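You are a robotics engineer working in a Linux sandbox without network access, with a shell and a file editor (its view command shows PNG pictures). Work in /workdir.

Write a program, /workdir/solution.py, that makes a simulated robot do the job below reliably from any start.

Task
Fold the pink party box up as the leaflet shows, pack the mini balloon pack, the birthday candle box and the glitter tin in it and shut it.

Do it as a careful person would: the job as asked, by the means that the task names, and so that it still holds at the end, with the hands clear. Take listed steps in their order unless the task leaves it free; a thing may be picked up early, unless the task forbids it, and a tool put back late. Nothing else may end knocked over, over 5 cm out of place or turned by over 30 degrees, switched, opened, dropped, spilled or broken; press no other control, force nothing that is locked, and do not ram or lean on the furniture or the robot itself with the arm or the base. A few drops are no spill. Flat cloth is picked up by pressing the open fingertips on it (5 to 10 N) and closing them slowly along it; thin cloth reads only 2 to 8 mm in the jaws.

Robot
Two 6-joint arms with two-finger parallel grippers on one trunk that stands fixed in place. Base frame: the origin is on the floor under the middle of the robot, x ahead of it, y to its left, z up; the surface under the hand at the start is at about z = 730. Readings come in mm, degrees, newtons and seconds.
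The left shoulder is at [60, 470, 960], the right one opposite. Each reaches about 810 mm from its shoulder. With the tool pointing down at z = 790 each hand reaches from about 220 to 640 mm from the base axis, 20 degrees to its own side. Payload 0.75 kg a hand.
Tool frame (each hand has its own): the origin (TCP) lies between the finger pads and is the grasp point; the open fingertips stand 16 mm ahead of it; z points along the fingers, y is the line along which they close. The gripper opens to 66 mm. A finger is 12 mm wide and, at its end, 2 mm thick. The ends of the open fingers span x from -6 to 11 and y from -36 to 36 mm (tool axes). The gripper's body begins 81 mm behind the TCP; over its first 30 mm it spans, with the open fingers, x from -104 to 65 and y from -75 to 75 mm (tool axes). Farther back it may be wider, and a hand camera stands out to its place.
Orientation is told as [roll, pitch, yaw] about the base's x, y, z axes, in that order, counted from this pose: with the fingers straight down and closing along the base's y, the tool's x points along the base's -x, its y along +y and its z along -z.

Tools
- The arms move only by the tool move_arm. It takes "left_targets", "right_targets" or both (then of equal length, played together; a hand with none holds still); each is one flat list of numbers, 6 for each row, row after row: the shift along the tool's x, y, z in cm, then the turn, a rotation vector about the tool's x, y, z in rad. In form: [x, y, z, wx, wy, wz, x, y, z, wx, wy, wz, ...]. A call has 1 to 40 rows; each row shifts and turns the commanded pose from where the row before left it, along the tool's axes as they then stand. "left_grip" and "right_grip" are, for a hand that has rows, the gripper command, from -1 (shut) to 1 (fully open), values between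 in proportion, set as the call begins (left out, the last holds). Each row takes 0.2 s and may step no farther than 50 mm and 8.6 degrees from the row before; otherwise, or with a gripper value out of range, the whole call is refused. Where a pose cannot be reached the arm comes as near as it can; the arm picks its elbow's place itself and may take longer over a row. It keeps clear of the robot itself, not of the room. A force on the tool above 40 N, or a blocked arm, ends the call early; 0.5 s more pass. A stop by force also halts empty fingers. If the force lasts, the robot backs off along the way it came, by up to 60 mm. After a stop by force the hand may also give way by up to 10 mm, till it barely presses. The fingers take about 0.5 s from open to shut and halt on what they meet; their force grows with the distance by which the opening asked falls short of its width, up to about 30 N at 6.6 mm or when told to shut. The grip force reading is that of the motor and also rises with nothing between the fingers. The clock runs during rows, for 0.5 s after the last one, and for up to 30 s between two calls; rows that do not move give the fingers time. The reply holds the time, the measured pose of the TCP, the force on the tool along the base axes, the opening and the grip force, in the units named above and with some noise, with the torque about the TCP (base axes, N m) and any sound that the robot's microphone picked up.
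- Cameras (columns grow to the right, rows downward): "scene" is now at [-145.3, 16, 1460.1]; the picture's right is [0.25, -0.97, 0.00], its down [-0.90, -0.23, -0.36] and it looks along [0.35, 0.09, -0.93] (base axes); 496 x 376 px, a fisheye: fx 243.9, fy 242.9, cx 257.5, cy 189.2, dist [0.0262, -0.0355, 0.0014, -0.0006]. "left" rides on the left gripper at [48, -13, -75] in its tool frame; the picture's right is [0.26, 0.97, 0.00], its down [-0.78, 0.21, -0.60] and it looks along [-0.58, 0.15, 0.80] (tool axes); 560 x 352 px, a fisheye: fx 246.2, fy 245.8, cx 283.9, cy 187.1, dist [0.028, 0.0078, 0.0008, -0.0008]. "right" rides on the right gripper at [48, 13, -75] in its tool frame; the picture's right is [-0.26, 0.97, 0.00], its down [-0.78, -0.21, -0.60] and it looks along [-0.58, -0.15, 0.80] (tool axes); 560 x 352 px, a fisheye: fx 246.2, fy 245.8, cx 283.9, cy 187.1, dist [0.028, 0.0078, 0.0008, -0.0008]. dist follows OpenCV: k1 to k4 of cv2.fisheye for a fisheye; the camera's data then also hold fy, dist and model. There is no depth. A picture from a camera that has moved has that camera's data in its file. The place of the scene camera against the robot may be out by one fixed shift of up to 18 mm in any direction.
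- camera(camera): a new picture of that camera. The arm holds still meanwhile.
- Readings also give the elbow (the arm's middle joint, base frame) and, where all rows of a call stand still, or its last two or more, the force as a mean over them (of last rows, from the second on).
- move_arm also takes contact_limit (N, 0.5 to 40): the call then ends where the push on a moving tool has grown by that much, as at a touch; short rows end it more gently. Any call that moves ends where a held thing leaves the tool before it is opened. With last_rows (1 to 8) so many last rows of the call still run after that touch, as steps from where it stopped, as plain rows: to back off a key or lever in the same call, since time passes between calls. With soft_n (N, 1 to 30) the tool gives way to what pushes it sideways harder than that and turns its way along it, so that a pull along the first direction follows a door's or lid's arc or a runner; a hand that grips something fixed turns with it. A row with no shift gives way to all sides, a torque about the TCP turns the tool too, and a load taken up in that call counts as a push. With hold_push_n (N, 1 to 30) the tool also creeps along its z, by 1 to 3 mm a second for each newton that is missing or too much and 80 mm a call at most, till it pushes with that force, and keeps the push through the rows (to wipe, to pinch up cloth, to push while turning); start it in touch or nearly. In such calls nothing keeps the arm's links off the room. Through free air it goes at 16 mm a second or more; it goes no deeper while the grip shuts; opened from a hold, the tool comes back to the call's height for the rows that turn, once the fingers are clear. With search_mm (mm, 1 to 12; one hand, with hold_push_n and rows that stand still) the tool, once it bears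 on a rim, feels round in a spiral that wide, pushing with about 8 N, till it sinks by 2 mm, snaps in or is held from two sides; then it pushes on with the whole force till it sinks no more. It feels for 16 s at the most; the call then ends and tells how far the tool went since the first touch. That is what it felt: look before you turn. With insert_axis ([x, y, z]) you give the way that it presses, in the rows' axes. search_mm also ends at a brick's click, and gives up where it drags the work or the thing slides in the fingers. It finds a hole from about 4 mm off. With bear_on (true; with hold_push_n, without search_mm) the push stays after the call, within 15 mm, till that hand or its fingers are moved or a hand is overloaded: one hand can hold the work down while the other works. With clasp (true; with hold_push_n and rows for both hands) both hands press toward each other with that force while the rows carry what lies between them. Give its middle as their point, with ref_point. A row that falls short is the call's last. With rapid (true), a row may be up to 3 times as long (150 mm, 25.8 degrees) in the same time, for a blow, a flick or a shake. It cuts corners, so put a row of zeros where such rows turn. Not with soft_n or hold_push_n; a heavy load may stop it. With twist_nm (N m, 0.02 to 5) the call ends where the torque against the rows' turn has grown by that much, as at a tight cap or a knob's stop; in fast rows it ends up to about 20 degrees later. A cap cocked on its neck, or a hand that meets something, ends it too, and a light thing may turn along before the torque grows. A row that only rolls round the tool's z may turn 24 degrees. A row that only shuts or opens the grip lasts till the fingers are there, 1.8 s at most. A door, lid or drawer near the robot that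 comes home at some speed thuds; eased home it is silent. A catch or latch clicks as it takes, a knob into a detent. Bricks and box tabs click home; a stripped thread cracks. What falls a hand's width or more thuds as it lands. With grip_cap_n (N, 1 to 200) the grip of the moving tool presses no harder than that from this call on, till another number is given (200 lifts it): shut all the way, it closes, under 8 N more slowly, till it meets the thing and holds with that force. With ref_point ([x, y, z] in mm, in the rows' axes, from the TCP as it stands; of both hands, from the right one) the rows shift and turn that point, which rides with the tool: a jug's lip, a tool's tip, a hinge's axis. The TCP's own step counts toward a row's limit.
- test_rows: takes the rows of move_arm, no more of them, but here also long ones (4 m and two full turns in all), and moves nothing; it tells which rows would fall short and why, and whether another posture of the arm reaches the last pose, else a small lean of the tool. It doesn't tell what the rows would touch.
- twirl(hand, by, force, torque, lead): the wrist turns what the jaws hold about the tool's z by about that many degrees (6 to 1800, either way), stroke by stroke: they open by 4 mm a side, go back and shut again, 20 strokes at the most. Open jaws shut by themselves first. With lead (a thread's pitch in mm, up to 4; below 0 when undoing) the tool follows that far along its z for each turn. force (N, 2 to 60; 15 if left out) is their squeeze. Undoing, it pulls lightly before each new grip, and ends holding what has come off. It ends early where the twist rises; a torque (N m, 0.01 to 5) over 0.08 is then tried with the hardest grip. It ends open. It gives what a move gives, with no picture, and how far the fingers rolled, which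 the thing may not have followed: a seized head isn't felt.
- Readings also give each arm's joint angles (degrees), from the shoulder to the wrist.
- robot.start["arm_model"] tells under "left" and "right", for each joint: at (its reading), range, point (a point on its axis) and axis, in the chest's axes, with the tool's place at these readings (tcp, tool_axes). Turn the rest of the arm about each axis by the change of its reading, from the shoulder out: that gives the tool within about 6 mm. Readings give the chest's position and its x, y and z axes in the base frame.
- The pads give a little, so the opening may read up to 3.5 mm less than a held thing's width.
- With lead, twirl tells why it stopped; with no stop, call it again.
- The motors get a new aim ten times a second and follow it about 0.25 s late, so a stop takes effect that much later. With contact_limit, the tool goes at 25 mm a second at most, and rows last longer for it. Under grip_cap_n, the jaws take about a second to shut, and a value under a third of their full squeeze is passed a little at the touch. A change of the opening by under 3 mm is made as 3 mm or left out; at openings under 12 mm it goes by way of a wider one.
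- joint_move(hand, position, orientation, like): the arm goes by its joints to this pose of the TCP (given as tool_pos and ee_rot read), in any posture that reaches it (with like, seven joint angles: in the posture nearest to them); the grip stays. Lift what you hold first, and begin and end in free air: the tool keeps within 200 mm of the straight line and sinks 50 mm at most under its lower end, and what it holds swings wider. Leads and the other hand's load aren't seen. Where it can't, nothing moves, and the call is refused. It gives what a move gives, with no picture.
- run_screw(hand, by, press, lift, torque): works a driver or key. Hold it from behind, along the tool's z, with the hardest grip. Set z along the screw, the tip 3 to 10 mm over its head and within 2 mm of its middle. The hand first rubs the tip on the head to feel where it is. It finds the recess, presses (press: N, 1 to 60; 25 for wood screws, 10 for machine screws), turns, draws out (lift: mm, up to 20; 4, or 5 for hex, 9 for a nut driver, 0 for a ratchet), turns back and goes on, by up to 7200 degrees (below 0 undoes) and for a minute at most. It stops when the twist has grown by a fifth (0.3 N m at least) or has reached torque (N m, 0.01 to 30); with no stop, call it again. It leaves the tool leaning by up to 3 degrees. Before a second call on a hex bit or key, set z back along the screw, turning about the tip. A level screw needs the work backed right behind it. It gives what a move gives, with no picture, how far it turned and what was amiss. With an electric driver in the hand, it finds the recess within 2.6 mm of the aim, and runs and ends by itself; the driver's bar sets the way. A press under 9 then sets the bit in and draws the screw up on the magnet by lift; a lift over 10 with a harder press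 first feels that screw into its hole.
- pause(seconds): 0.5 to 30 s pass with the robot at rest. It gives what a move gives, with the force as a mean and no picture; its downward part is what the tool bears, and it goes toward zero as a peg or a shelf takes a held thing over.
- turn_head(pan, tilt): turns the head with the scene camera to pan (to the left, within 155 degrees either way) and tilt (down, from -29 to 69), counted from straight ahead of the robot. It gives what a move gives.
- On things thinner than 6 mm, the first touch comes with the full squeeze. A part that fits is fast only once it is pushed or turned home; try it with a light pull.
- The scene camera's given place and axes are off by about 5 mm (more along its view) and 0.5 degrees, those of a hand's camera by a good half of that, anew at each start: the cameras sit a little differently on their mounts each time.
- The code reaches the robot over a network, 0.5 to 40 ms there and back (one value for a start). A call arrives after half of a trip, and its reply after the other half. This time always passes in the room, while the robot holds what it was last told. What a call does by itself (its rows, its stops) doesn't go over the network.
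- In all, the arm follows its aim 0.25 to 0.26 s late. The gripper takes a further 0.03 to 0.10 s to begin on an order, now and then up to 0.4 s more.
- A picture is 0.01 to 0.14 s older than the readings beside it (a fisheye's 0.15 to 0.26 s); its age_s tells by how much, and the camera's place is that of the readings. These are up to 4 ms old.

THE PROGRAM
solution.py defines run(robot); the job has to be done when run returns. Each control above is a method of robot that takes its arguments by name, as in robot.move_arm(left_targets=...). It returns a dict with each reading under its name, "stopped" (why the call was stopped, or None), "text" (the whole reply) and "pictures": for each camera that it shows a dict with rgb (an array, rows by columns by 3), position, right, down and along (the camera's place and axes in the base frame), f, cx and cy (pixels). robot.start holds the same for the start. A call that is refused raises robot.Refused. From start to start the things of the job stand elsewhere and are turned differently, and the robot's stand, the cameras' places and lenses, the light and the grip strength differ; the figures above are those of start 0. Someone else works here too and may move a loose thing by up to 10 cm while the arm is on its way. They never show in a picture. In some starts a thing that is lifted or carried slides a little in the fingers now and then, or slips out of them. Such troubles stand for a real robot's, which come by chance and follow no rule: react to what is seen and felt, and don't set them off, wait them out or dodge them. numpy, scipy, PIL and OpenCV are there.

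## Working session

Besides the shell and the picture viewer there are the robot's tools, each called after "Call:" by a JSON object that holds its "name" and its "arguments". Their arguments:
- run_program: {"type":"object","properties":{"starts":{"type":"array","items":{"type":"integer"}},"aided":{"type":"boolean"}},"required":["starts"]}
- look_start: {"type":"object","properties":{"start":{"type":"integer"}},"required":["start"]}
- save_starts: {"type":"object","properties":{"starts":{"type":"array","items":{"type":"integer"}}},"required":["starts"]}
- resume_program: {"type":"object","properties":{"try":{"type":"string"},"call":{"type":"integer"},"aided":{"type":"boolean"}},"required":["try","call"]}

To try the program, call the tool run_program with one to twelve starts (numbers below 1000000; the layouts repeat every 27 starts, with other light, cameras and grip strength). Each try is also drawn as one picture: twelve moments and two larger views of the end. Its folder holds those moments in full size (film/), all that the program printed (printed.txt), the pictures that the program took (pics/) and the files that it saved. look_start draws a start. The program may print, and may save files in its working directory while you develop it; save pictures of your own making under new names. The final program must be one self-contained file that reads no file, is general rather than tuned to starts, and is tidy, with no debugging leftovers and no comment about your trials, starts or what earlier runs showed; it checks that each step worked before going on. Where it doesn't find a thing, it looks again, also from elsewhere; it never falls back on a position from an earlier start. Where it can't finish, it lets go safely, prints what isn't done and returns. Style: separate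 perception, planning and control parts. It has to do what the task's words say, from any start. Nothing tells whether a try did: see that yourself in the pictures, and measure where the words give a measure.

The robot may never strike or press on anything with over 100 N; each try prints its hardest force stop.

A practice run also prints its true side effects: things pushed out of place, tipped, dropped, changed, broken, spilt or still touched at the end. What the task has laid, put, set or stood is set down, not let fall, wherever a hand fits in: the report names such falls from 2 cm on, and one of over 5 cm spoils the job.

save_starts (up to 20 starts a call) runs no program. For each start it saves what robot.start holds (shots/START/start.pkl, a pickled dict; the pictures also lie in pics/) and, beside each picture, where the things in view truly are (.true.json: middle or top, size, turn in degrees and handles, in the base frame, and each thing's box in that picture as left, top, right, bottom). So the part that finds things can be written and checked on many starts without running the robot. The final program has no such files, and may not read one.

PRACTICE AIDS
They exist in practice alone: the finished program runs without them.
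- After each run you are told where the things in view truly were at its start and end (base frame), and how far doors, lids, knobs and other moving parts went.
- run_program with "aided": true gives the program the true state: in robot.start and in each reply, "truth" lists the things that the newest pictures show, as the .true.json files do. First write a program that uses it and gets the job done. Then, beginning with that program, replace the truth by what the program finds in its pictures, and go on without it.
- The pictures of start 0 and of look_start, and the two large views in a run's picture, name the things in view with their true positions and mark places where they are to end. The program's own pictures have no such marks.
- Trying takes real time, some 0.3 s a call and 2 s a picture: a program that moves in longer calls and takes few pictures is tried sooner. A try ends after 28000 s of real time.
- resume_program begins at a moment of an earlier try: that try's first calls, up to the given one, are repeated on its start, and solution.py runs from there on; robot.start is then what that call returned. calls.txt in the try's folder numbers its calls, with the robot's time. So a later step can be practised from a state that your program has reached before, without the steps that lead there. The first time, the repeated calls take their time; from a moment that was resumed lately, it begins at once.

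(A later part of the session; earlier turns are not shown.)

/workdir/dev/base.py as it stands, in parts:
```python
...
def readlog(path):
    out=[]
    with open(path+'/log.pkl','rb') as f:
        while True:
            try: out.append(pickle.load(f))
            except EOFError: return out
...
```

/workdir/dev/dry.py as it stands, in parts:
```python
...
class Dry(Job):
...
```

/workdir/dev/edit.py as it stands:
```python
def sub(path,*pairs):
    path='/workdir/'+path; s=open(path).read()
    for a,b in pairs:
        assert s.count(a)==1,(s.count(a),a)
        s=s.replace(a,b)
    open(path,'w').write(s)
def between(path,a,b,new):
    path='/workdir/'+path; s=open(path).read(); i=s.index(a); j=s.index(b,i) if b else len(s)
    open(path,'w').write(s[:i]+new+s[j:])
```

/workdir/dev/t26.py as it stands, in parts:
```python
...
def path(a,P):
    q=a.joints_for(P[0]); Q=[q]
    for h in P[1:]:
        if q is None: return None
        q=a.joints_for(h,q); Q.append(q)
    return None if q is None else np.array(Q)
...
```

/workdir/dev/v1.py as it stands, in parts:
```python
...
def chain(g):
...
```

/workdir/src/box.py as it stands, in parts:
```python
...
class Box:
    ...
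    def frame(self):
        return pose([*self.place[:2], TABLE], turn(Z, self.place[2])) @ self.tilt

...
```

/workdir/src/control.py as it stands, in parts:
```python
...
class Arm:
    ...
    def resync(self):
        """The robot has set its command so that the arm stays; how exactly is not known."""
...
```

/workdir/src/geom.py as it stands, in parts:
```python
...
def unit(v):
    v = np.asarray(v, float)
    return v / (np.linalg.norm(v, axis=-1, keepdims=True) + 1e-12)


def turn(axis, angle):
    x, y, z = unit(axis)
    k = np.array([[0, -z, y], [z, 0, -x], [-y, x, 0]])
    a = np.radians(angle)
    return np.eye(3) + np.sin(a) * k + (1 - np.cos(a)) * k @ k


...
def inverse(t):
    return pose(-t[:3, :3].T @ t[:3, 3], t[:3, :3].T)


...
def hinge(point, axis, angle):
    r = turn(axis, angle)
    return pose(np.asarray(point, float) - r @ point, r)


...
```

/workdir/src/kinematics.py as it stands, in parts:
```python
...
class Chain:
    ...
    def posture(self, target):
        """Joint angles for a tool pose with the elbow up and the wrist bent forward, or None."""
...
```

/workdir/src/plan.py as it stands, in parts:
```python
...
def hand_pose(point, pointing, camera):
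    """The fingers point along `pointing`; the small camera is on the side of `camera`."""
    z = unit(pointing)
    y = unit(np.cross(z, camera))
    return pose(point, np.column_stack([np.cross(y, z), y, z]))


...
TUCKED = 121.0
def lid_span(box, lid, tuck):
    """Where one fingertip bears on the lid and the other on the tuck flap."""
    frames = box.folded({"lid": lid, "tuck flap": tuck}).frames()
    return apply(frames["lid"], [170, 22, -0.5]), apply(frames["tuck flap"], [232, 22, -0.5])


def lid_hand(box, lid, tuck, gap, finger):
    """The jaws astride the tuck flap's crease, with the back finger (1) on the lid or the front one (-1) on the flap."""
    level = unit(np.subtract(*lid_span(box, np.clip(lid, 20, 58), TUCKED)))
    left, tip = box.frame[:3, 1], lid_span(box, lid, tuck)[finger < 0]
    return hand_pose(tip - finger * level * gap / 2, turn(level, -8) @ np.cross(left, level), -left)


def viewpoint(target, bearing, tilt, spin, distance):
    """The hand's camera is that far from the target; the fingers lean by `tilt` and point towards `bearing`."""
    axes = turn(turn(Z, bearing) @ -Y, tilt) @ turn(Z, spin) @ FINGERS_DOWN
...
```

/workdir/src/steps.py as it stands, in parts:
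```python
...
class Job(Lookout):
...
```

```bash
cd /workdir; cat src/watch.py src/room.py src/box.py
```

```text
from control import *
from sight import *

# ---------------------------------------------------------------------------
# Looking: takes the pictures and keeps track of where things are
# ---------------------------------------------------------------------------

HEAD_POSES = ((10, 54), (30, 62), (-5, 62))
TABLE_MIDDLE = (350, 200, 0)
GOODS_MIDDLE = np.array([410, -120, TABLE + 25])
GOODS_LEVELS = (TABLE + 9, TABLE)


class Lookout(Body):

    def __init__(self, robot):
        super().__init__(robot)
        self.head = Head()
        self.box = Box(*TABLE_MIDDLE)

    def view(self, arm=None):
        """A picture from a hand's camera, or else from the scene camera."""
        name = arm.side if arm else "scene"
        if arm:
            self.wait(0.5)
        picture = self.robot.camera(camera=name)["pictures"][name]
        if arm:
            return View(picture, arm, arm.joints.copy())
        axes = np.array([picture["right"], picture["down"], picture["along"]]).T
        return View(picture, self.head, pose(picture["position"], Rotation.from_matrix(axes).as_matrix()))

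    def look(self, *arms, expected=(), lifted=False):
        """Sees where the box is now. `expected` tells how far the creases that were worked on should be folded."""
        views = [self.view()] + [self.view(arm) for arm in arms]
        self.box = track(views, self.box.folded(dict(expected)), list(expected), lifted)
        if not lifted and not shows(views, self.box):
            raise Trouble("the box is not where it was")

    def find_box(self):
        """Looks all over the table for the box, if need be with the head turned. Returns the picture that shows it."""
        for pan, tilt in HEAD_POSES:
            self.call(self.robot.turn_head, pan=pan, tilt=tilt)
            scene = self.view()
            box = search_table(scene, Box(*TABLE_MIDDLE, self.box.angles), 220, range(-72, 73, 4))
            box = fit_outline([scene], box, doubt_of(box, 10), (30, 20, 12, 8))
            if shows([scene], box):
                self.box = box
                return scene
        raise Trouble("the box is not to be seen")

    def survey(self, creases):
        """Looks from all sides where the box is and how far these creases are folded."""
        views = [self.view()]
        for arm in (self.left, self.right):
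            for stance in (OVERVIEW, SIDE_VIEW):
                self.swing(arm, survey_pose(arm, self.box, stance), gap=OPENING)
                views.append(self.view(arm))
            self.park(arm)
        box = recover(views, self.box, creases)
        if not shows(views, box):
            views[0] = self.find_box()
            box = recover(views, self.box, creases)
        self.box = box

    def calibrate(self):
        """Pictures of the flat blank from many sides tell how far hands and cameras are from where they are read."""
        self.find_box()
        self.park(self.right, gap=OPENING)
        for _ in range(3):
            before, views = self.box.place, []
            for arm in (self.left, self.right):
                for hand in CALIBRATION_POSES[arm.side]:
                    self.swing(arm, hand, gap=OPENING)
                    views.append(self.view(arm))
                self.park(arm)
            views.append(self.find_box())
            if np.abs(self.box.place - before).max() < 5:
                break
        carriers = [self.left, self.right, self.head]
        self.box = fit_outline(views, self.box, doubt_of(self.box, 30), (45, 35, 25, 15, 8, 5, 4, 3), carriers)
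        if sum(blur(view, self.box) > 0.8 for view in views) > 3:
            for carrier in carriers:
                carrier.errors[:] = 0
            raise Trouble("the cameras do not agree on the blank")

    def locate(self, name, views, near, reach, levels=GOODS_LEVELS):
        top = spot_goods(views, name, near, reach)
        return None if top is None else fit_goods(views, name, top, levels)

    def find(self, name):
        """The frame under one of the goods; the right hand looks from several places if the scene camera fails."""
        frame = self.locate(name, [self.view()], GOODS_MIDDLE, 260)
        for hand in SEARCH_POSES:
            if frame is None:
                self.swing(self.right, hand, gap=OPENING)
                frame = self.locate(name, [self.view(), self.view(self.right)], GOODS_MIDDLE, 320)
        if frame is None:
            raise Trouble(f"the {name} is not to be seen")
        return frame
from kinematics import *
from box import *

# ---------------------------------------------------------------------------
# Planning: room for the arms
# ---------------------------------------------------------------------------


def lofted(sections, spacing):
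    """Points on the skin of a body given by its cross sections (z, x from, x to, y from, y to)."""
    points = []
    for a, b in zip(sections, sections[1:]):
        for z, x0, x1, y0, y1 in np.linspace(a, b, int(abs(a[0] - b[0]) / spacing) + 2):
            xs, ys = (np.linspace(lo, hi, int((hi - lo) / spacing) + 2) for lo, hi in ((x0, x1), (y0, y1)))
            points += [(x, y, z) for x in xs for y in ys if x in (x0, x1) or y in (y0, y1)]
    return np.array(points)


FINGER = lofted([(0, -3.5, 6, 0, 2), (-20, -11, 11, 1.7, 10), (-60, -26, 22, 5, 24), (-88, -31, 25, 6, 28)], 10)
PALM = np.vstack([lofted(part, 14) for part in (
    [(-88, -24, 15, -76, 76), (-116, -24, 15, -76, 76)],
    [(-95, 15, 63, -25, 25), (-118, 15, 63, -25, 25)],
    [(-110, -40, 25, -20, 20), (-160, -40, 25, -25, 25), (-245, -32, 32, -32, 32)],
    [(-113, -105, -75, -24, 24), (-145, -120, -40, -24, 24), (-163, -100, -40, -24, 24)])])


def hand_points(gap):
    finger = FINGER + [0, gap / 2, 0]
    return np.vstack([finger, finger * [1, -1, 1], PALM])


def arm_points(arm, q, gap):
    """Points on the hand, on what it carries and on the forearm."""
    joints = arm.chain.links(q)[1]
    forearm = np.linspace(joints[4], joints[2], 12)[:, None] + 32 * np.vstack([np.eye(3), -np.eye(3)])
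    return np.vstack([apply(arm.hand_at(q), np.vstack([hand_points(gap), arm.carried])), forearm.reshape(-1, 3)])


def box_points(box):
    return np.vstack([apply(frame, PANELS[name].grid) for name, frame in box.frames().items()])


def room_left(points):
    """How far points stay from the table, the robot's own platform, the leaflet, the goods and the shelf."""
    x, y, h = points[:, 0], points[:, 1], points[:, 2] - TABLE

    def outside(*distances):
        return (np.linalg.norm(np.maximum(distances, 0), axis=0) + np.minimum(np.max(distances, axis=0), 0)).min()
    return min(h.min(), outside(x - 177, h - 107), outside(490 + 0.3 * h - x, 350 - y, h - 230),
               outside(y - 8, h - 26), outside(560 - x, y + 330))


def detours(arm, end):
    """Ways to `end` as lists of joint positions, the shorter ones first."""
    def beside(q, shift, back):
        return arm.joints_for(pose(shift) @ backed(arm.hand_at(q), back), q)

    yield [end]
    shifts = [(height * Z, back) for height, back in ((60, 0), (0, 60), (60, 60), (130, 0), (130, 60))]
    shifts += [(70 * Z + 90 * turn(Z, a) @ X, 0) for a in (180, 225, 135, 270, 90)] + [(200 * Z, 0), (70 * Z - 160 * X, 0)]
    for shift, back in shifts:
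        first, middle, last = (beside(q, shift, back) for q in np.linspace(arm.aim, end, 3))
        ways = [first, end], [last, end], [beside(arm.aim, shift[2] * Z, back), last, end], [first, middle, end]
        yield from (way for way in ways if all(q is not None for q in way))


def free_way(arm, other, box, end, gap, margin=24.0):
    """Joint positions to pass on the way to `end`: the first way that keeps clear, or else the clearest."""
    things = cKDTree(box_points(box))
    neighbour = cKDTree(arm_points(other, other.aim, other.gap))

    def clearances(q):
        points = arm_points(arm, q, gap)
        return np.array([things.query(points, distance_upper_bound=60)[0].min(), room_left(points) + 4,
                         neighbour.query(points, distance_upper_bound=80)[0].min() - 15])
    ends = [(arm.hand_at(q), clearances(q) - 3) for q in (arm.aim, end)]

    def spare(q):
        """Near the start and the end of the way the arm need not be much clearer than it is there."""
        needs = [clear + 0.15 * gap_between(hand, arm.hand_at(q))[0] for hand, clear in ends]
        return (clearances(q) - np.minimum(np.minimum(*needs), margin)).min()

    best = -np.inf, [end]
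    for way in detours(arm, end):
        least = np.inf
        for a, b in zip([arm.aim] + way, way):
            for q in np.linspace(a, b, int((np.abs(b - a) / [2, 2, 2, 5, 4, 8]).max()) + 3)[1:]:
                if least > best[0]:
                    least = min(least, spare(q))
        if least >= 0:
            return way
        if least > best[0]:
            best = least, way
    if best[0] < 6 - margin:
        raise Trouble(f"the {arm.side} arm has no free way")
    return best[1]


def way_out(arm, other, box):
    """How near the other arm a hand comes as it backs out of the box, and the pose at which it is out."""
    things, neighbour = cKDTree(box_points(box)), cKDTree(arm_points(other, other.joints, other.gap))
    hand, q, nearest = arm.hand, arm.joints, np.inf
    for distance in range(0, 120, 10):
        q = arm.joints_for(backed(arm.hand, distance), q)
        if q is None:
            break
        hand, points = arm.hand_at(q), arm_points(arm, q, arm.gap)
        nearest = min(nearest, neighbour.query(points)[0].min())
        if things.query(points)[0].min() > 25 and hand[2, 3] > TABLE + 50:
            break
    return nearest, hand
from geom import *

# ---------------------------------------------------------------------------
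# The box. Its frame lies on the table under the middle of the floor, with x
# towards the lid. Outlines and creases are those of the flat blank.
# ---------------------------------------------------------------------------

TABLE = 730.0
CARD = 3.0
LEFT, RIGHT = 1, -1
SIDE_NAME = {LEFT: "left", RIGHT: "right"}


class Panel:
    """A piece of card. `crease` is a point of its crease, `out` points from there across the panel."""

    def __init__(self, parent, crease, out, outline):
        self.parent = parent
        self.crease = np.array([*crease, CARD / 2])
        self.out = np.array([*out, 0.0])
        self.axis = np.cross(self.out, Z)
        self.outline = np.array(outline, float)
        self.length = ((self.outline - self.crease[:2]) @ self.out[:2]).max()
        low, high = self.outline.min(0), self.outline.max(0)
        xs, ys = (np.linspace(a, b, int((b - a) / 6) + 2) for a, b in zip(low, high))
        grid = np.array([(x, y, CARD / 2) for x in xs for y in ys])
        self.grid = grid[self.covers(grid, -1.5)]

    def covers(self, points, margin=0.0):
        """Which points of the flat blank's plane lie on this panel."""
        contour = self.outline.astype(np.float32)
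        return np.array([cv2.pointPolygonTest(contour, (float(x), float(y)), True) > margin for x, y in points[:, :2]])


def both_halves(half):
    return half + [(x, -y) for x, y in reversed(half) if y]


def cut_panels():
    panels = {
        "floor": Panel(None, (0, 0), (1, 0), both_halves([(-51.5, 83.3), (51.5, 83.3)])),
        "front wall": Panel("floor", (-51.5, 0), (-1, 0), both_halves(
            [(-98, 0), (-101, 7), (-107.3, 10), (-107.3, 80), (-51.5, 80)])),
        "back wall": Panel("floor", (51.5, 0), (1, 0), both_halves([(51.5, 80), (106.4, 80)])),
        "lid": Panel("back wall", (106.4, 0), (1, 0), both_halves([(106.4, 72), (206.2, 72)])),
        "tuck flap": Panel("lid", (206.2, 0), (1, 0), both_halves(
            [(206.2, 67.7), (235, 67.7), (243, 66), (249.4, 61.8), (253.7, 55.3), (255.2, 47.7)])),
    }
    ear = [(54.5, 80), (54.5, 127.7), (89.5, 127.7), (104.5, 100), (104.5, 80)]
    for m, side in SIDE_NAME.items():
        for name, parent, y, outline in (
                ("front ear", "front wall", 80, [(-x, y) for x, y in ear]),
                ("back ear", "back wall", 80, ear),
                ("outer wall", "floor", 83.3, [(-53, 83.3), (-53, 138.3), (53, 138.3), (53, 83.3)]),
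                ("wall top", side + " outer wall", 138.3, [(-49.3, 138.3), (-49.3, 145), (49.3, 145), (49.3, 138.3)]),
                ("inner wall", side + " wall top", 145, [(-49.3, 145), (-46.3, 197), (46.3, 197), (49.3, 145)]),
                ("lid wing", "lid", 72, [(107.5, 72), (112.5, 85), (122.7, 98.5), (135, 108.2), (152, 118.3), (184, 118.3), (199, 72)])):
            panels[f"{side} {name}"] = Panel(parent, (0, m * y), (0, m), [(x, m * y) for x, y in outline])
        panels[side + " wall top"].length += panels[side + " inner wall"].length
    return panels


PANELS = cut_panels()


class Box:
    """Where the box stands and how far each crease is folded."""

    def __init__(self, x, y, yaw, angles=None, tilt=np.eye(4)):
        self.place = np.array([x, y, yaw], float)
        self.tilt = tilt
        self.angles = {name: 0.0 for name in PANELS if name != "floor"}
        self.angles.update(angles or {})

    @property
    def frame(self):
        return pose([*self.place[:2], TABLE], turn(Z, self.place[2])) @ self.tilt

    def folded(self, changes):
        return Box(*self.place, {**self.angles, **changes}, self.tilt)

    def frames(self):
        """For each panel, the pose that takes points of the flat blank to the room."""
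        frames = {"floor": self.frame}
        for name, angle in self.angles.items():
            panel = PANELS[name]
            frames[name] = frames[panel.parent] @ hinge(panel.crease, panel.axis, angle)
        return frames


# The goods in the order of packing: length, width and height.
GOODS = {"balloon pack": (72.0, 56.0, 16.0), "candle box": (68.0, 40.0, 16.0), "glitter tin": (44.0, 44.0, 17.0)}
```

```bash
cd /workdir; cat dev/base.py | head -70; cat dev/dry.py
```

```text
import numpy as np, pickle
from scipy.spatial.transform import Rotation as Ro
R0=np.diag([-1.,1,-1])
def rot(rpy): return Ro.from_euler('xyz',rpy,degrees=True).as_matrix()@R0
def rpy(R): return Ro.from_matrix(R@R0).as_euler('xyz',degrees=True)
def Rx(a): return Ro.from_euler('x',a,degrees=True).as_matrix()
def Ry(a): return Ro.from_euler('y',a,degrees=True).as_matrix()
def Rz(a): return Ro.from_euler('z',a,degrees=True).as_matrix()
class Logged:
    """Wraps the robot, keeps every call and reply in log.pkl"""
    def __init__(s,robot):
        s._r=robot; s.start=robot.start; s.Refused=robot.Refused; s.f=open('log.pkl','wb'); s.tag=''; s.n=0
        s._put('start',{},robot.start)
    def _put(s,name,k,o):
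        o=dict(o); s.last=o
        pickle.dump((s.n,s.tag,name,k,o),s.f); s.f.flush(); s.n+=1
    def note(s,name,**k):
        pickle.dump((s.n-1,s.tag,'note:'+name,k,{}),s.f); s.f.flush()
    def __getattr__(s,name):
        def call(**k):
            o=getattr(s._r,name)(**k); s._put(name,k,o); return o
        return call
def readlog(path):
    out=[]
    with open(path+'/log.pkl','rb') as f:
        while True:
            try: out.append(pickle.load(f))
            except EOFError: return out
class Arm:
    def __init__(s,robot,side):
        s.r=robot;s.side=side
        s.p=np.array(robot.start[side+'_tool_pos'],float); s.R=rot(robot.start[side+'_ee_rot'])
    def go(s,p,R=None,step=30,still=0,**k):
        p=np.array(p,float); R=s.R if R is None else R
        rv=Ro.from_matrix(s.R.T@R).as_rotvec()
        n=int(max(1,np.ceil(np.linalg.norm(p-s.p)/step),np.ceil(np.linalg.norm(rv)/0.14)))
        rows=[];Rc=s.R.copy()
        for i in range(n):
            rows+=list(Rc.T@(p-s.p)/n/10)+list(rv/n)
            Rc=Rc@Ro.from_rotvec(rv/n).as_matrix()
        rows+=[0]*6*still
        if 'grip' in k: k[s.side+'_grip']=k.pop('grip')
        o=s.r.move_arm(**{s.side+'_targets':[float(x) for x in rows]},**k)
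        s.p=p;s.R=R
        s.r.note('cmd',side=s.side,p=p,R=R)
        return o
import sys; sys.path[:0]=['/workdir/dev','/workdir/src']
from exp import Fake
from steps import *
import steps,inspect,time
np.set_printoptions(suppress=True,linewidth=200,precision=1)
class Dry(Job):
    def __init__(s,n):
        r=Fake(n); r.Refused=ZeroDivisionError; super().__init__(r); s.G={x['name']:x for x in r.start['truth']}; b=s.G['pink party box']; s.box=Box(*b['centre'][:2],b['yaw']+90); s.worst={}; s.rows=0; s.pics=0; s.calls=0
    def view(s,arm=None): s.pics+=1
    def look(s,*arms,expected=(),lifted=False): s.box=s.box.folded(dict(expected)); s.pics+=1+len(arms)
    def find_box(s): s.pics+=1
    def calibrate(s):
        s.park(s.right,gap=OPENING)
        for arm in(s.left,s.right):
            for h in CALIBRATION_POSES[arm.side]: s.swing(arm,h,gap=OPENING); s.pics+=1
            s.park(arm)
    def locate(s,name,*a,**k):
        if len(a)>3: return s.box.frame@pose(s.spot)
        x=[x for n,x in s.G.items() if n.endswith(name)][0]; return pose([*x['centre'][:2],x['foot_top_z'][0]],turn(Z,x['yaw']+90))
    def goods(s,P):
        F=[(s.locate(n),GOODS[n]) for n in GOODS]; d=F[0][0][:3,3]-F[1][0][:3,3]; F.append((pose([*F[2][0][:2,3],TABLE],turn(Z,np.degrees(np.arctan2(d[1],d[0])))),(260,130,9)))
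        return min(np.linalg.norm(np.maximum(np.abs(apply(inverse(T),P)-[0,0,z[2]/2])-np.array(z)/2,0),axis=1).min() for T,z in F)
    def check_hold(s,*a): pass
    def check_carried(s,a): pass
    def close_side(s,side): s.heard=''; super().close_side(side)
    def check_fold(s,*a): pass
    def take(s,o): s.calls+=1; return super().take(dict(o,heard='click'))
    def press(s,a,c,f,point=(0,0,0)): s.move(a,[c]); a.push=-f*Z
    def glide(s,a,t,**k): s.move(a,[t],**k)
    def clear_hands(s):
        if sys.exc_info()[1]: raise
    def play(s,a,path,gap=None,*x,**k):
        fr=inspect.currentframe()
        while not fr.f_code.co_filename.endswith(('steps.py','dry.py')) or fr.f_code.co_name in('play','approach','pinch','press','glide','tow'): fr=fr.f_back
        w=fr.f_code.co_name; g=a.gap if gap is None else gap; o=s.other(a); T=cKDTree(arm_points(o,o.aim,o.gap)); s.rows+=len(path); B=box_points(s.box)
        for q in list(path)[::2]:
            P=arm_points(a,q,g); x_,y,h=P[:,0],P[:,1],P[:,2]-TABLE
            out=lambda *d:np.linalg.norm(np.maximum(d,0),axis=0).min()
            for n,v in dict(plat=out(x_-177,h-107),stand=out(490+.3*h-x_,350-y,h-230),goods=99 if 'pi' in w or 'pack' in w or w=='lay' or s.spot[2]>5 else s.goods(P),blank=99 if s.spot[2]>5 or w in('raise_back_wall','lower_by_back_wall') else s.goods(B)+6,shelf=out(560-x_,y+330),arms=T.query(P)[0].min()-10).items():
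                s.worst[w,n]=min(v,s.worst.get((w,n),999))
        super().play(a,path,gap,*x,**k)
steps.spot_goods=lambda *a:1
if __name__=='__main__':
  for n in map(int,sys.argv[1:]):
    g=Dry(n); t0=time.time(); p=g.box.place
    try:
        import io,contextlib
        with contextlib.redirect_stdout(io.StringIO()): g.run()
    except Trouble as e:
        import traceback; print('   ',[x.name for x in traceback.extract_tb(e.__traceback__)][2:],e)
    print(n,p,' '.join('%s/%s %.0f'%(*k,v) for k,v in g.worst.items() if v<12 and k[1]!='arms'))
```

```bash
cd /workdir; cat > dev/margins.py <<'EOF'
"""smallest joint-limit margins at the ends of calls, by step"""
import sys,glob,re; sys.path[:0]=['/workdir/dev','/workdir/src']
from base import readlog
import numpy as np
J=[0,1,3,4,5,6]; W={}
for run in sys.argv[1:]:
  for d in sorted(glob.glob('/workdir/runs/%s_*'%run)):
    try: L=readlog(d); T={int(l.split()[0]):l.split()[2] for l in open(d+'/trace.txt') if l[0].isdigit() and l.split()[2] not in('==','LOOK','CLEAR','LOCATE','CAL','SURVEY')}
    except Exception as e: continue
    st=L[0][4]
    for n,tag,name,k,o in L:
        if name!='move_arm': continue
        for s in('left','right'):
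            if s+'_targets' not in k: continue
            q=np.array(o[s+'_joint angles'])[J]; lim=np.array(st['arm_model'][s]['range'])[J]
            m=np.minimum(q-lim[:,0],lim[:,1]-q); j=m.argmin(); key=(re.sub(r':\d+','',T.get(n,'?')),s[0],j)
            W.setdefault(key,[]).append((round(m[j],1),d.split('/')[-1],q[j]))
print(lim)
for k,v in sorted(W.items(),key=lambda kv:min(kv[1]))[:25]:
    v.sort(); print(k,[x[0] for x in v[:6]],v[0][1:],len(v))
EOF
python3 dev/margins.py 094 093 092 091 090 089
```

```text
[[-175.  175.]
 [-104.   70.]
 [   2.  178.]
 [-175.  175.]
 [-105.  126.]
 [-175.  175.]]
('tuck_lid<shut_lid', 'l', np.int64(5)) [np.float64(2.9), np.float64(5.4), np.float64(8.2), np.float64(8.7), np.float64(9.5), np.float64(9.6)] ('094_start128', np.float64(172.1)) 65
('back_out<clear_hands', 'l', np.int64(5)) [np.float64(3.1), np.float64(6.0), np.float64(12.5), np.float64(12.5), np.float64(15.3), np.float64(15.3)] ('094_start128', np.float64(171.9)) 38
('fold_ear<fold_ears', 'r', np.int64(1)) [np.float64(5.3), np.float64(7.2), np.float64(10.8), np.float64(11.0), np.float64(11.2), np.float64(11.3)] ('092_start111', np.float64(64.7)) 152
('pack', 'r', np.int64(5)) [np.float64(5.4), np.float64(8.6), np.float64(9.2), np.float64(9.8), np.float64(10.0), np.float64(12.2)] ('094_start125', np.float64(-169.6)) 21
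('lower<lay<pack', 'r', np.int64(1)) [np.float64(6.1), np.float64(7.2), np.float64(7.2), np.float64(7.2), np.float64(7.2), np.float64(7.2)] ('093_start112', np.float64(63.9)) 89
('lay<pack', 'r', np.int64(1)) [np.float64(6.1), np.float64(7.1), np.float64(7.1), np.float64(7.2), np.float64(7.2), np.float64(7.2)] ('093_start112', np.float64(63.9)) 156
('swing<hover_over<pick_up', 'r', np.int64(5)) [np.float64(6.2), np.float64(7.0), np.float64(7.6), np.float64(8.3), np.float64(8.9), np.float64(9.2)] ('089_start92', np.float64(-168.8)) 31
('swing<approach<shut_lid', 'l', np.int64(5)) [np.float64(6.4), np.float64(14.1), np.float64(17.0)] ('094_start128', np.float64(168.6)) 3
('pick_up<pack', 'r', np.int64(1)) [np.float64(6.8), np.float64(8.3), np.float64(8.6), np.float64(9.6), np.float64(9.6), np.float64(10.8)] ('094_start122', np.float64(63.2)) 70
('shut_lid', 'l', np.int64(5)) [np.float64(6.8), np.float64(6.8), np.float64(6.9), np.float64(7.0), np.float64(7.2), np.float64(7.6)] ('094_start124', np.float64(168.2)) 69
('lock_tab<roll_side', 'r', np.int64(1)) [np.float64(7.2), np.float64(7.2), np.float64(7.3), np.float64(7.3), np.float64(7.4), np.float64(7.4)] ('089_start90', np.float64(62.8)) 59
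('lower<pick_up<pack', 'r', np.int64(1)) [np.float64(7.2), np.float64(8.3), np.float64(8.9), np.float64(9.6), np.float64(9.6), np.float64(10.9)] ('094_start122', np.float64(62.8)) 72
('swing<approach<tuck_lid', 'l', np.int64(4)) [np.float64(7.4), np.float64(11.1), np.float64(14.4), np.float64(14.8), np.float64(14.8), np.float64(16.3)] ('093_start112', np.float64(118.6)) 50
('calibrate<get_ready', 'r', np.int64(1)) [np.float64(8.4), np.float64(8.7), np.float64(8.9), np.float64(9.0), np.float64(9.0), np.float64(9.0)] ('094_start128', np.float64(61.6)) 182
('roll_side<close_right_side', 'r', np.int64(1)) [np.float64(8.6), np.float64(8.9), np.float64(9.0), np.float64(9.0), np.float64(9.1), np.float64(9.2)] ('093_start112', np.float64(61.4)) 187
('let_go<raise_long_walls', 'l', np.int64(4)) [np.float64(8.8), np.float64(10.5), np.float64(10.6), np.float64(10.6), np.float64(10.6), np.float64(10.6)] ('094_start126', np.float64(117.2)) 32
('glide<hover_over<pick_up', 'r', np.int64(1)) [np.float64(9.6), np.float64(10.2), np.float64(10.9), np.float64(11.0), np.float64(12.1), np.float64(12.2)] ('094_start122', np.float64(60.4)) 135
('crimp_flap<fold_wing', 'l', np.int64(5)) [np.float64(9.8), np.float64(9.8), np.float64(10.9), np.float64(10.9), np.float64(11.0), np.float64(13.7)] ('094_start127', np.float64(-165.2)) 125
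('glide<hover_over<pick_up', 'r', np.int64(5)) [np.float64(9.9), np.float64(10.4), np.float64(10.8), np.float64(11.7), np.float64(12.5), np.float64(13.0)] ('089_start82', np.float64(165.1)) 31
('lever_front_wall<raise_long_walls', 'l', np.int64(1)) [np.float64(10.2), np.float64(10.5), np.float64(14.6), np.float64(14.6), np.float64(15.0), np.float64(15.4)] ('092_start113', np.float64(59.8)) 195
('glide<lay<pack', 'r', np.int64(1)) [np.float64(10.5), np.float64(10.5), np.float64(11.3), np.float64(11.3), np.float64(11.6), np.float64(12.3)] ('094_start126', np.float64(59.5)) 156
('fold_ear<close_right_side', 'r', np.int64(1)) [np.float64(10.8), np.float64(11.6), np.float64(18.5), np.float64(19.1), np.float64(23.8), np.float64(24.1)] ('092_start111', np.float64(59.2)) 6
('swing<approach<raise_side', 'l', np.int64(5)) [np.float64(11.2), np.float64(12.5), np.float64(12.8), np.float64(12.8), np.float64(13.1), np.float64(13.4)] ('094_start127', np.float64(-163.8)) 26
('roll_back<lever_front_wall', 'l', np.int64(1)) [np.float64(11.6), np.float64(12.0), np.float64(16.5), np.float64(16.9), np.float64(17.0), np.float64(17.1)] ('092_start113', np.float64(58.4)) 61
('lower<pick_up<pack', 'r', np.int64(5)) [np.float64(12.0), np.float64(12.9), np.float64(14.8), np.float64(16.2), np.float64(17.9), np.float64(18.9)] ('089_start82', np.float64(163.0)) 10
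```

```bash
cd /workdir; grep -h " CAL " runs/09[0-4]_*/trace.txt | cut -c1-200 | head -40; cat dev/exp.py | sed -n 1,60p
```

```text
57 91s CAL [-0.9 0.1 -0.3 2.8 -1.7 0.2 -1.8 1.5 1.2 2.4 1.0 3.0 -0.1 -0.1 -0.0] [-0.5 0.3 -0.0 1.5 -2.5 -3.4 -1.5 -1.4 3.4 1.2 1.0 3.0 -0.1 -0.2 -0.1] [1.3 -3.9 14.9 0.1 0.3 0.1] box[356.2 253.2 -3.4]
57 93s CAL [-0.5 0.1 0.0 1.0 1.8 -0.7 1.5 1.3 1.4 -0.3 1.1 1.7 -0.1 -0.3 -0.0] [-0.5 0.2 0.3 1.4 1.4 -5.1 2.8 0.4 3.7 -1.8 -0.1 2.5 0.1 0.2 -0.1] [2.7 12.2 -10.6 0.1 0.2 0.1] box[344.3 234.7 9.3] true
57 91s CAL [-0.5 -0.2 0.4 3.4 -2.2 -1.3 -1.1 0.8 2.4 3.1 1.4 -0.8 -0.5 -0.2 -0.0] [-0.1 -0.3 0.6 0.2 0.2 3.6 3.9 -3.6 1.9 0.3 -1.5 -1.4 0.1 -0.2 0.1] [-12.3 7.6 -2.7 -0.2 0.3 0.6] box[369.3 287.8 -17.
57 92s CAL [-0.7 -0.1 -0.2 1.4 -0.3 1.7 -3.3 2.6 -0.7 -4.6 1.0 2.8 0.0 -0.1 -0.0] [-1.3 -0.3 0.4 4.4 0.1 2.7 3.4 -0.7 2.6 -2.6 -2.1 4.6 0.1 0.1 0.1] [6.2 2.3 -2.7 0.7 0.1 0.1] box[470.9 290.3 3.4] tru
57 92s CAL [-0.9 0.1 -0.3 2.8 -1.8 0.2 -1.7 1.4 1.4 2.2 0.8 3.0 -0.1 -0.1 -0.0] [-0.5 0.4 -0.1 1.5 -2.5 -3.4 -1.4 -1.5 3.6 1.0 1.1 3.2 -0.1 -0.2 -0.1] [0.3 -3.7 14.3 0.1 0.4 0.0] box[356.2 253.4 -3.4]
57 92s CAL [-0.5 0.1 0.0 1.1 1.8 -0.7 1.6 1.2 1.1 -0.4 1.2 1.6 -0.1 -0.2 -0.0] [-0.4 0.2 0.3 1.4 1.4 -5.1 2.7 0.2 3.9 -1.8 -0.0 2.7 0.1 0.2 -0.1] [1.8 11.4 -11.0 0.1 0.2 0.1] box[344.0 234.7 9.4] true
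57 91s CAL [-0.5 -0.2 0.4 3.4 -2.2 -1.3 -0.9 0.8 2.4 2.9 1.6 -0.9 -0.5 -0.2 -0.0] [-0.1 -0.2 0.5 0.2 0.2 3.6 3.8 -3.7 2.9 0.2 -1.4 -0.8 0.1 -0.2 0.1] [-12.3 7.5 -2.7 -0.2 0.3 0.6] box[369.4 288.1 -17.
57 92s CAL [-0.7 -0.0 -0.3 1.4 -0.3 1.7 -3.2 2.6 -0.2 -4.5 1.1 3.1 0.0 -0.2 -0.0] [-1.3 -0.2 0.4 4.4 0.1 2.6 3.1 -0.6 2.8 -2.3 -1.9 4.6 0.1 0.0 0.0] [6.8 2.0 -2.7 0.6 0.0 0.1] box[470.9 290.3 3.5] tru
57 91s CAL [-0.2 0.2 -0.2 0.9 -0.1 4.6 -2.0 2.6 0.6 -3.4 1.2 2.4 0.1 0.1 -0.1] [-0.1 -0.4 0.2 1.7 -0.0 -0.9 3.0 -2.2 0.6 4.9 4.4 -5.0 -0.2 -0.2 -0.0] [-0.2 3.6 -3.9 0.5 0.4 0.3] box[326.6 201.7 -11.5]
57 91s CAL [0.3 0.3 -0.0 -1.7 0.4 0.8 -1.4 0.4 1.6 3.9 1.4 -2.0 -0.2 -0.2 -0.0] [-0.4 -0.1 -0.1 2.6 1.8 -2.6 5.1 0.1 2.6 6.1 -0.9 -5.6 0.4 -0.1 -0.0] [-0.4 11.9 -6.5 0.2 -0.1 0.1] box[396.4 287.1 6.9]
57 92s CAL [-0.2 0.0 0.3 1.9 1.2 0.4 4.0 2.7 2.0 -2.5 -2.5 1.6 0.1 -0.1 0.0] [0.6 0.2 0.1 -2.9 1.3 1.8 0.2 2.5 1.9 0.1 0.9 -4.0 0.2 -0.5 0.0] [13.5 16.8 -5.5 -0.0 0.6 0.0] box[434.9 254.4 14.8] true[4
57 92s CAL [-0.2 0.3 0.1 -1.7 0.2 0.3 -2.9 -1.8 2.0 2.0 -0.7 -3.1 -0.5 -0.3 -0.0] [-0.5 0.2 -0.1 3.0 -0.7 -0.7 -0.3 -0.3 2.9 -3.2 -1.0 7.9 -0.2 -0.3 -0.0] [-5.4 -5.4 11.5 0.6 0.1 -0.1] box[338.8 216.1
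57 92s CAL [0.0 0.3 -0.7 -0.1 0.5 -4.2 3.5 -1.3 -0.5 -0.7 1.2 -4.6 -0.2 -0.3 0.0] [0.4 0.6 -0.0 -2.0 -2.8 -1.2 -4.0 1.4 3.2 0.0 -1.9 5.1 -0.3 -0.3 0.0] [-0.1 1.1 6.1 -0.0 0.2 -0.6] box[326.3 209.0 0.6
57 92s CAL [0.0 0.2 -0.1 -0.6 -0.8 0.1 -2.2 1.0 0.9 -2.3 1.3 1.3 -0.1 -0.1 -0.0] [-0.6 -0.0 0.1 2.5 -0.3 1.3 3.1 -0.6 2.2 -2.0 1.9 1.2 0.3 -0.3 -0.0] [0.1 5.4 5.4 -0.4 0.1 -0.1] box[241.2 208.6 1.6] t
57 91s CAL [-0.2 0.0 -0.2 1.9 -2.8 2.2 -6.8 1.3 0.6 1.1 0.9 -1.6 -0.0 0.1 -0.0] [-0.4 0.1 0.1 0.4 0.3 2.1 1.8 -0.7 1.6 0.4 -0.1 3.1 -0.1 -0.1 0.0] [4.2 -5.9 21.1 0.2 0.3 0.4] box[419.7 220.0 22.3] tru
57 92s CAL [0.5 -0.0 0.5 -2.6 0.8 4.1 3.6 -0.2 1.3 2.3 0.9 -0.3 -0.5 0.1 -0.1] [0.3 0.3 -0.7 0.2 -0.5 -0.5 -0.9 0.8 0.2 0.9 -0.3 0.9 0.1 -0.0 -0.0] [1.0 9.3 -3.4 0.1 -0.3 -0.4] box[302.8 261.2 9.2] tr
57 92s CAL [0.5 0.1 0.1 -4.6 3.8 -1.9 -0.5 0.2 0.3 1.4 0.2 1.8 -0.2 0.3 0.0] [-0.6 -0.6 -0.1 5.5 1.1 1.6 3.1 -0.7 0.6 0.8 -0.2 -2.4 -0.2 0.0 0.0] [-2.8 4.4 -8.9 0.1 -0.1 -0.5] box[370.4 278.1 1.4] tru
57 92s CAL [0.3 -0.0 -0.0 -0.1 -1.1 3.3 -3.2 1.0 0.3 -1.3 0.9 -0.9 -0.1 -0.1 -0.1] [-0.6 0.1 -0.1 1.5 1.5 -0.2 3.6 -0.3 1.6 2.2 -2.3 -4.3 -0.1 0.1 0.0] [2.6 2.9 0.3 0.1 -0.1 0.0] box[297.4 239.9 12.0]
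"""development helpers: calibrated rig for start 9"""
import sys; sys.path[:0]=['/workdir/dev','/workdir/src']
from base import Logged, readlog
from control import *
np.set_printoptions(suppress=True,linewidth=200,precision=1)
CAL={'left':[.38,.06,.22,-.58,1.5,3.23,7.33,.96,1.16,-2.33,1.37,3.64,.24,-.03,-.03],'right':[-.3,-.38,.25,.75,-.84,2.5,-4.68,-1.68,.61,-.48,1.21,-1.64,-.3,0,0]}
class Rig:
    def __init__(s,robot):
        s.robot=robot=Logged(robot); s.arms={}
        for side in('left','right'):
            a=s.arms[side]=Arm(robot.start,side); a.errors=np.array(CAL[side],float)
        s.L,s.R=s.arms['left'],s.arms['right']; s.T={}; s.take(robot.start)
    def sync(s,a):
        p=a.reading[:3,3]+[0,0,3]; r=to_rpy(a.reading[:3,:3]); o=s.robot.joint_move(hand=a.side,position=p.tolist(),orientation=r.tolist()); s.take(o); a.resync(); a.command=pose(p,from_rpy(r))
    def take(s,o):
        if 'left_tool_pos' in o:
            for a in s.arms.values(): a.read(o)
        if 'truth' in o:
            t=o['truth']; t=t['things'] if isinstance(t,dict) else t
            s.T={x['name'].replace('pink party ','').replace('box ',''):x for x in t}
    def move(s,paths,grip={},speed=100,spin=35,still=0,**k):
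        """paths: arm -> list of poses"""
        Q={}
        n=max(len(p) for p in paths.values()); cur={a:a.goal for a in paths}; q={a:a.aim for a in paths}
        for a in paths: Q[a]=[]
        for i in range(n):
            m=1
            for a,p in paths.items():
                d,an=gap_between(cur[a],p[min(i,len(p)-1)]); m=max(m,int(np.ceil(max(d/speed,an/spin)/ROW_TIME)))
            for a,p in paths.items():
                t=p[min(i,len(p)-1)]
                for j in range(1,m+1):
                    q[a]=a.joints_for(blend(cur[a],t,j/m),q[a])
                    if q[a] is None: raise Trouble('reach %s %d %s'%(a.side,i,t))
                    Q[a].append(q[a])
                cur[a]=t
        for a in Q: Q[a]+=[Q[a][-1]]*still
        N=len(next(iter(Q.values())))
        for i in range(0,N,40):
            args=dict(k)
            for a in Q:
                args[a.side+'_targets']=[float(x) for qq in Q[a][i:i+40] for x in a.drive(qq)]
                if a in grip: args[a.side+'_grip']=float(np.clip(grip[a]/33-1,-1,1))
            o=s.robot.move_arm(**args); s.take(o)
            if o['stopped']:
                print('STOP',o['stopped'][:150])
                for a in Q: a.resync()
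                return o
        return o
    def go(s,a,*poses,grip=None,**k): return s.move({a:list(poses)},{} if grip is None else {a:grip},**k)
    def shot(s,cam):
        o=s.robot.camera(camera=cam); s.take(o)
        s.robot.note('shot',cam=cam,hands={n:a.hand for n,a in s.arms.items()},cams={n:a.camera_at(a.joints) for n,a in s.arms.items()},gaps={n:a.gap for n,a in s.arms.items()})
        return o['pictures'][cam]
def down(p,yaw=0,tilt=0,toward=0):
    """hand pose: fingers down, turned by yaw, then leaned so that the fingers point toward that heading"""
    return pose(p,turn(turn(Z,toward+90)@X,-tilt)@turn(Z,yaw)@FINGERS_DOWN)
def jump(g,a,hand,like=None):
    t=pose(-a.errors[6:9])@hand@inverse(TIP); q=a.chain.solve(t,(a.aim if like is None else np.array(like,float)))-a.errors[:6]; c=a.chain.forward(q-SAG*a.chain.load(q))
    o=g.robot.joint_move(hand=a.side,position=c[:3,3].tolist(),orientation=to_rpy(c[:3,:3]).tolist(),like=np.insert(q,2,0).tolist()); g.take(o); a.resync(); a.command=c; a.aim=q
```

```bash
cd /workdir; cat > dev/dry3.py <<'EOF'
"""dry run with random arm errors and a box that wanders: joint-limit margins and reach failures"""
from dry import *
import pickle,io,contextlib,traceback
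class Rnd(Dry):
    def __init__(s,n,seed):
        super().__init__(n); s.rng=r=np.random.default_rng(seed); s.M={}; s.jit=np.zeros(3); s.lastplace=None
        for a in(s.left,s.right): a.errors[:9]=np.clip(r.normal(size=9),-2.2,2.2)*[.55,.3,.4,2.6,1.8,2.8,3,2,2]; a.resync()
    def look(s,*arms,expected=(),lifted=False):
        super().look(*arms,expected=expected,lifted=lifted)
        if s.lastplace is None or np.abs(s.box.place-s.lastplace).max()>1e-6: s.jit[:]=0; new=s.rng.normal(size=3)*[3.5,3.5,2]
        else: new=.8*s.jit+s.rng.normal(size=3)*[1.5,1.5,.9]
        s.box=Box(*(s.box.place+new-s.jit),s.box.angles,s.box.tilt); s.jit=new; s.lastplace=s.box.place
    def play(s,a,path,gap=None,*x,**k):
        fr=inspect.currentframe()
        while not fr.f_code.co_filename.endswith(('steps.py','dry.py')) or fr.f_code.co_name in('play','approach','pinch','press','glide','tow'): fr=fr.f_back
        w=fr.f_code.co_name; Q=np.array(path); m=np.minimum(Q-a.chain.limits[:,0],a.chain.limits[:,1]-Q).min(0)
        s.M[w,a.side[0]]=np.minimum(m,s.M.get((w,a.side[0]),999))
        Job.play(s,a,path,gap,*x,**k)
if __name__=='__main__':
  for seed in range(int(sys.argv[1]),int(sys.argv[2])):
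    g=Rnd(seed%27,seed); t0=time.time(); err=''
    try:
        with contextlib.redirect_stdout(io.StringIO()): g.run()
    except Trouble as e: err='%s %s'%([x.name+(':%d'%x.lineno if 'steps' in x.filename else '') for x in traceback.extract_tb(e.__traceback__)][2:],e)
    print(seed,'%.0fs'%(time.time()-t0),' '.join('%s/%s%d=%.0f'%(*k,j,v[j]) for k,v in g.M.items() for j in range(6) if v[j]<5.5),err,flush=True)
EOF
cd dev; (OMP_NUM_THREADS=1 OPENBLAS_NUM_THREADS=1 timeout 560 python3 dry3.py 0 40 > /tmp/d3a.txt 2>&1 &); OMP_NUM_THREADS=1 OPENBLAS_NUM_THREADS=1 timeout 560 python3 dry3.py 40 80 > /tmp/d3b.txt 2>&1; cat /tmp/d3a.txt /tmp/d3b.txt | cut -c1-330
```

```text
0 5s  
1 5s  
2 5s  
3 5s  
4 5s  
5 5s roll_back/l1=5 
6 5s  
7 5s hover_over/r5=4 pack/r5=4 
8 5s  
9 5s roll_side/r1=5 lock_tab/r1=3 
10 5s  
11 5s  
12 5s  
13 5s lock_tab/r1=5 
14 6s  
15 6s lay/r1=5 
16 5s  
17 6s  
18 6s  
19 6s lock_tab/r1=5 hover_over/r5=5 pack/r5=5 
20 6s  
21 6s  
22 6s lock_tab/r1=5 
23 6s  
24 6s  
25 6s  
26 6s  
27 6s lock_tab/r1=5 
28 6s  
29 6s  
30 6s  
31 6s  
32 7s tuck_lid/l5=4 shut_lid/l5=3 
33 6s  
34 6s hover_over/r5=5 pack/r5=4 
35 6s  
36 6s roll_side/r1=5 lock_tab/r1=3 
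37 6s  
38 6s  
39 6s  
40 5s  
41 6s  
42 5s  
43 5s  
44 5s  
45 5s roll_side/r1=5 lock_tab/r1=3 
46 5s  
47 5s  
48 5s  
49 5s  
50 5s lock_tab/r1=4 
51 5s  
52 5s  
53 5s  
54 6s  
55 6s  
56 6s  
57 5s  
58 6s  
59 6s roll_back/l1=3 
60 6s  
61 6s lock_tab/r1=5 
62 6s lock_tab/r1=5 
63 6s  
64 6s  
65 6s  
66 6s hover_over/r5=4 pack/r5=3 
67 5s  
68 7s  
69 6s  
70 6s  
71 6s  
72 8s lay/r1=5 
73 6s  
74 6s  
75 6s lock_tab/r1=5 
76 6s shut_lid/l5=4 
77 6s  
78 6s  
79 6s  
```

```bash
cd /workdir/dev; cat > /tmp/sp.py <<'EOF'
from dry import *
g=Dry(3); a=g.left
for yaw in(-4,0,4):
  box=Box(315,105,yaw,{'front wall':88,'back wall':90})
  for spin in(0,-5,5):
    out=[]
    for lid,tuck,gap,fi in((0,35,35,-1),(16,109,35,-1),(44,121,35,-1),(70,121,35,-1),(77,121,66,1),(90,121,66,1)):
        h=lid_hand(box,lid,tuck,gap,fi); tip=lid_span(box,lid,tuck)[fi<0]
        h=hinge(tip,h[:3,2],spin)@h
        q=a.chain.posture(h@inverse(TIP)); out.append('%4.0f %4.0f %4.0f'%tuple(q[3:]))
    print(yaw,spin,' | '.join(out))
EOF
cp /tmp/sp.py _sp.py; python3 _sp.py; rm _sp.py
```

```text
-4 0   20   91  124 |   21   81  123 |    8   49  132 |  -13   29  154 |  -15   28  159 |  -16   25  161
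-4 -5   20   91  129 |   21   81  127 |    8   49  137 |  -13   29  159 |  -15   28  164 |  -16   26  166
-4 5   20   92  119 |   21   81  118 |    8   49  127 |  -13   29  149 |  -15   28  153 |  -16   25  155
0 0   21   89  127 |   22   79  125 |    7   48  137 |  -15   30  161 |  -17   29  165 |  -18   27  167
0 -5   21   89  131 |   22   79  130 |    7   48  142 |  -15   30  166 |  -17   30  170 |  -18   27  172
0 5   21   89  122 |   22   79  120 |    7   48  132 |  -15   30  156 |  -17   29  160 |  -18   26  162
4 0   22   86  129 |   23   77  128 |    7   47  142 |  -17   31  167 |  -18   31  171 |  -20   28  173
4 -5   22   86  134 |   23   76  133 |    7   47  147 |  -17   31  172 |  -18   31  176 |  -20   29  178
4 5   22   87  124 |   23   77  123 |    7   48  137 |  -17   32  162 |  -18   30  166 |  -20   28  168
```

```bash
cd /workdir; cp -r src old/src_094; python3 - <<'EOF'
import sys; sys.path.insert(0,'dev')
from edit import sub
sub('src/plan.py',('''    """The jaws astride the tuck flap's crease, with the back finger (1) on the lid or the front one (-1) on the flap."""
    level = unit(np.subtract(*lid_span(box, np.clip(lid, 20, 58), TUCKED)))
    left, tip = box.frame[:3, 1], lid_span(box, lid, tuck)[finger < 0]
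    return hand_pose(tip - finger * level * gap / 2, turn(level, -8) @ np.cross(left, level), -left)
''','''    """The jaws astride the tuck flap's crease, with the back finger (1) on the lid or the front one (-1) on the flap.

    They stand a little askew, which keeps the wrist off the end of its range."""
    level = unit(np.subtract(*lid_span(box, np.clip(lid, 20, 58), TUCKED)))
    left, tip = box.frame[:3, 1], lid_span(box, lid, tuck)[finger < 0]
    pointing = turn(level, -8) @ np.cross(left, level)
    return hinge(tip, pointing, 5) @ hand_pose(tip - finger * level * gap / 2, pointing, -left)
'''))
EOF
cd dev; export OMP_NUM_THREADS=1 OPENBLAS_NUM_THREADS=1; sed -i 's/v\[j\]<5.5/v[j]<3.5/' dry3.py; (timeout 560 python3 dry3.py 100 190 > /tmp/d3a.txt 2>&1 &); timeout 560 python3 dry3.py 200 290 > /tmp/d3b.txt 2>&1; sleep 5; cat /tmp/d3a.txt /tmp/d3b.txt | awk 'NF>2' | cut -c1-330; cat /tmp/d3a.txt /tmp/d3b.txt | wc -l
```

```text
113 7s roll_back/l1=3 
124 7s pack/r5=3 
137 6s lock_tab/r1=3 
162 6s lock_tab/r1=3 
219 3s roll_side/r1=3 ['attempt:649', 'attempt:645', 'close_side', 'close_side:401', 'close_right_side:436', 'roll_side:379', 'lock_tab:385', 'move', 'line', 'reach'] the right arm does not reach [317.  36. 747.]
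180
```

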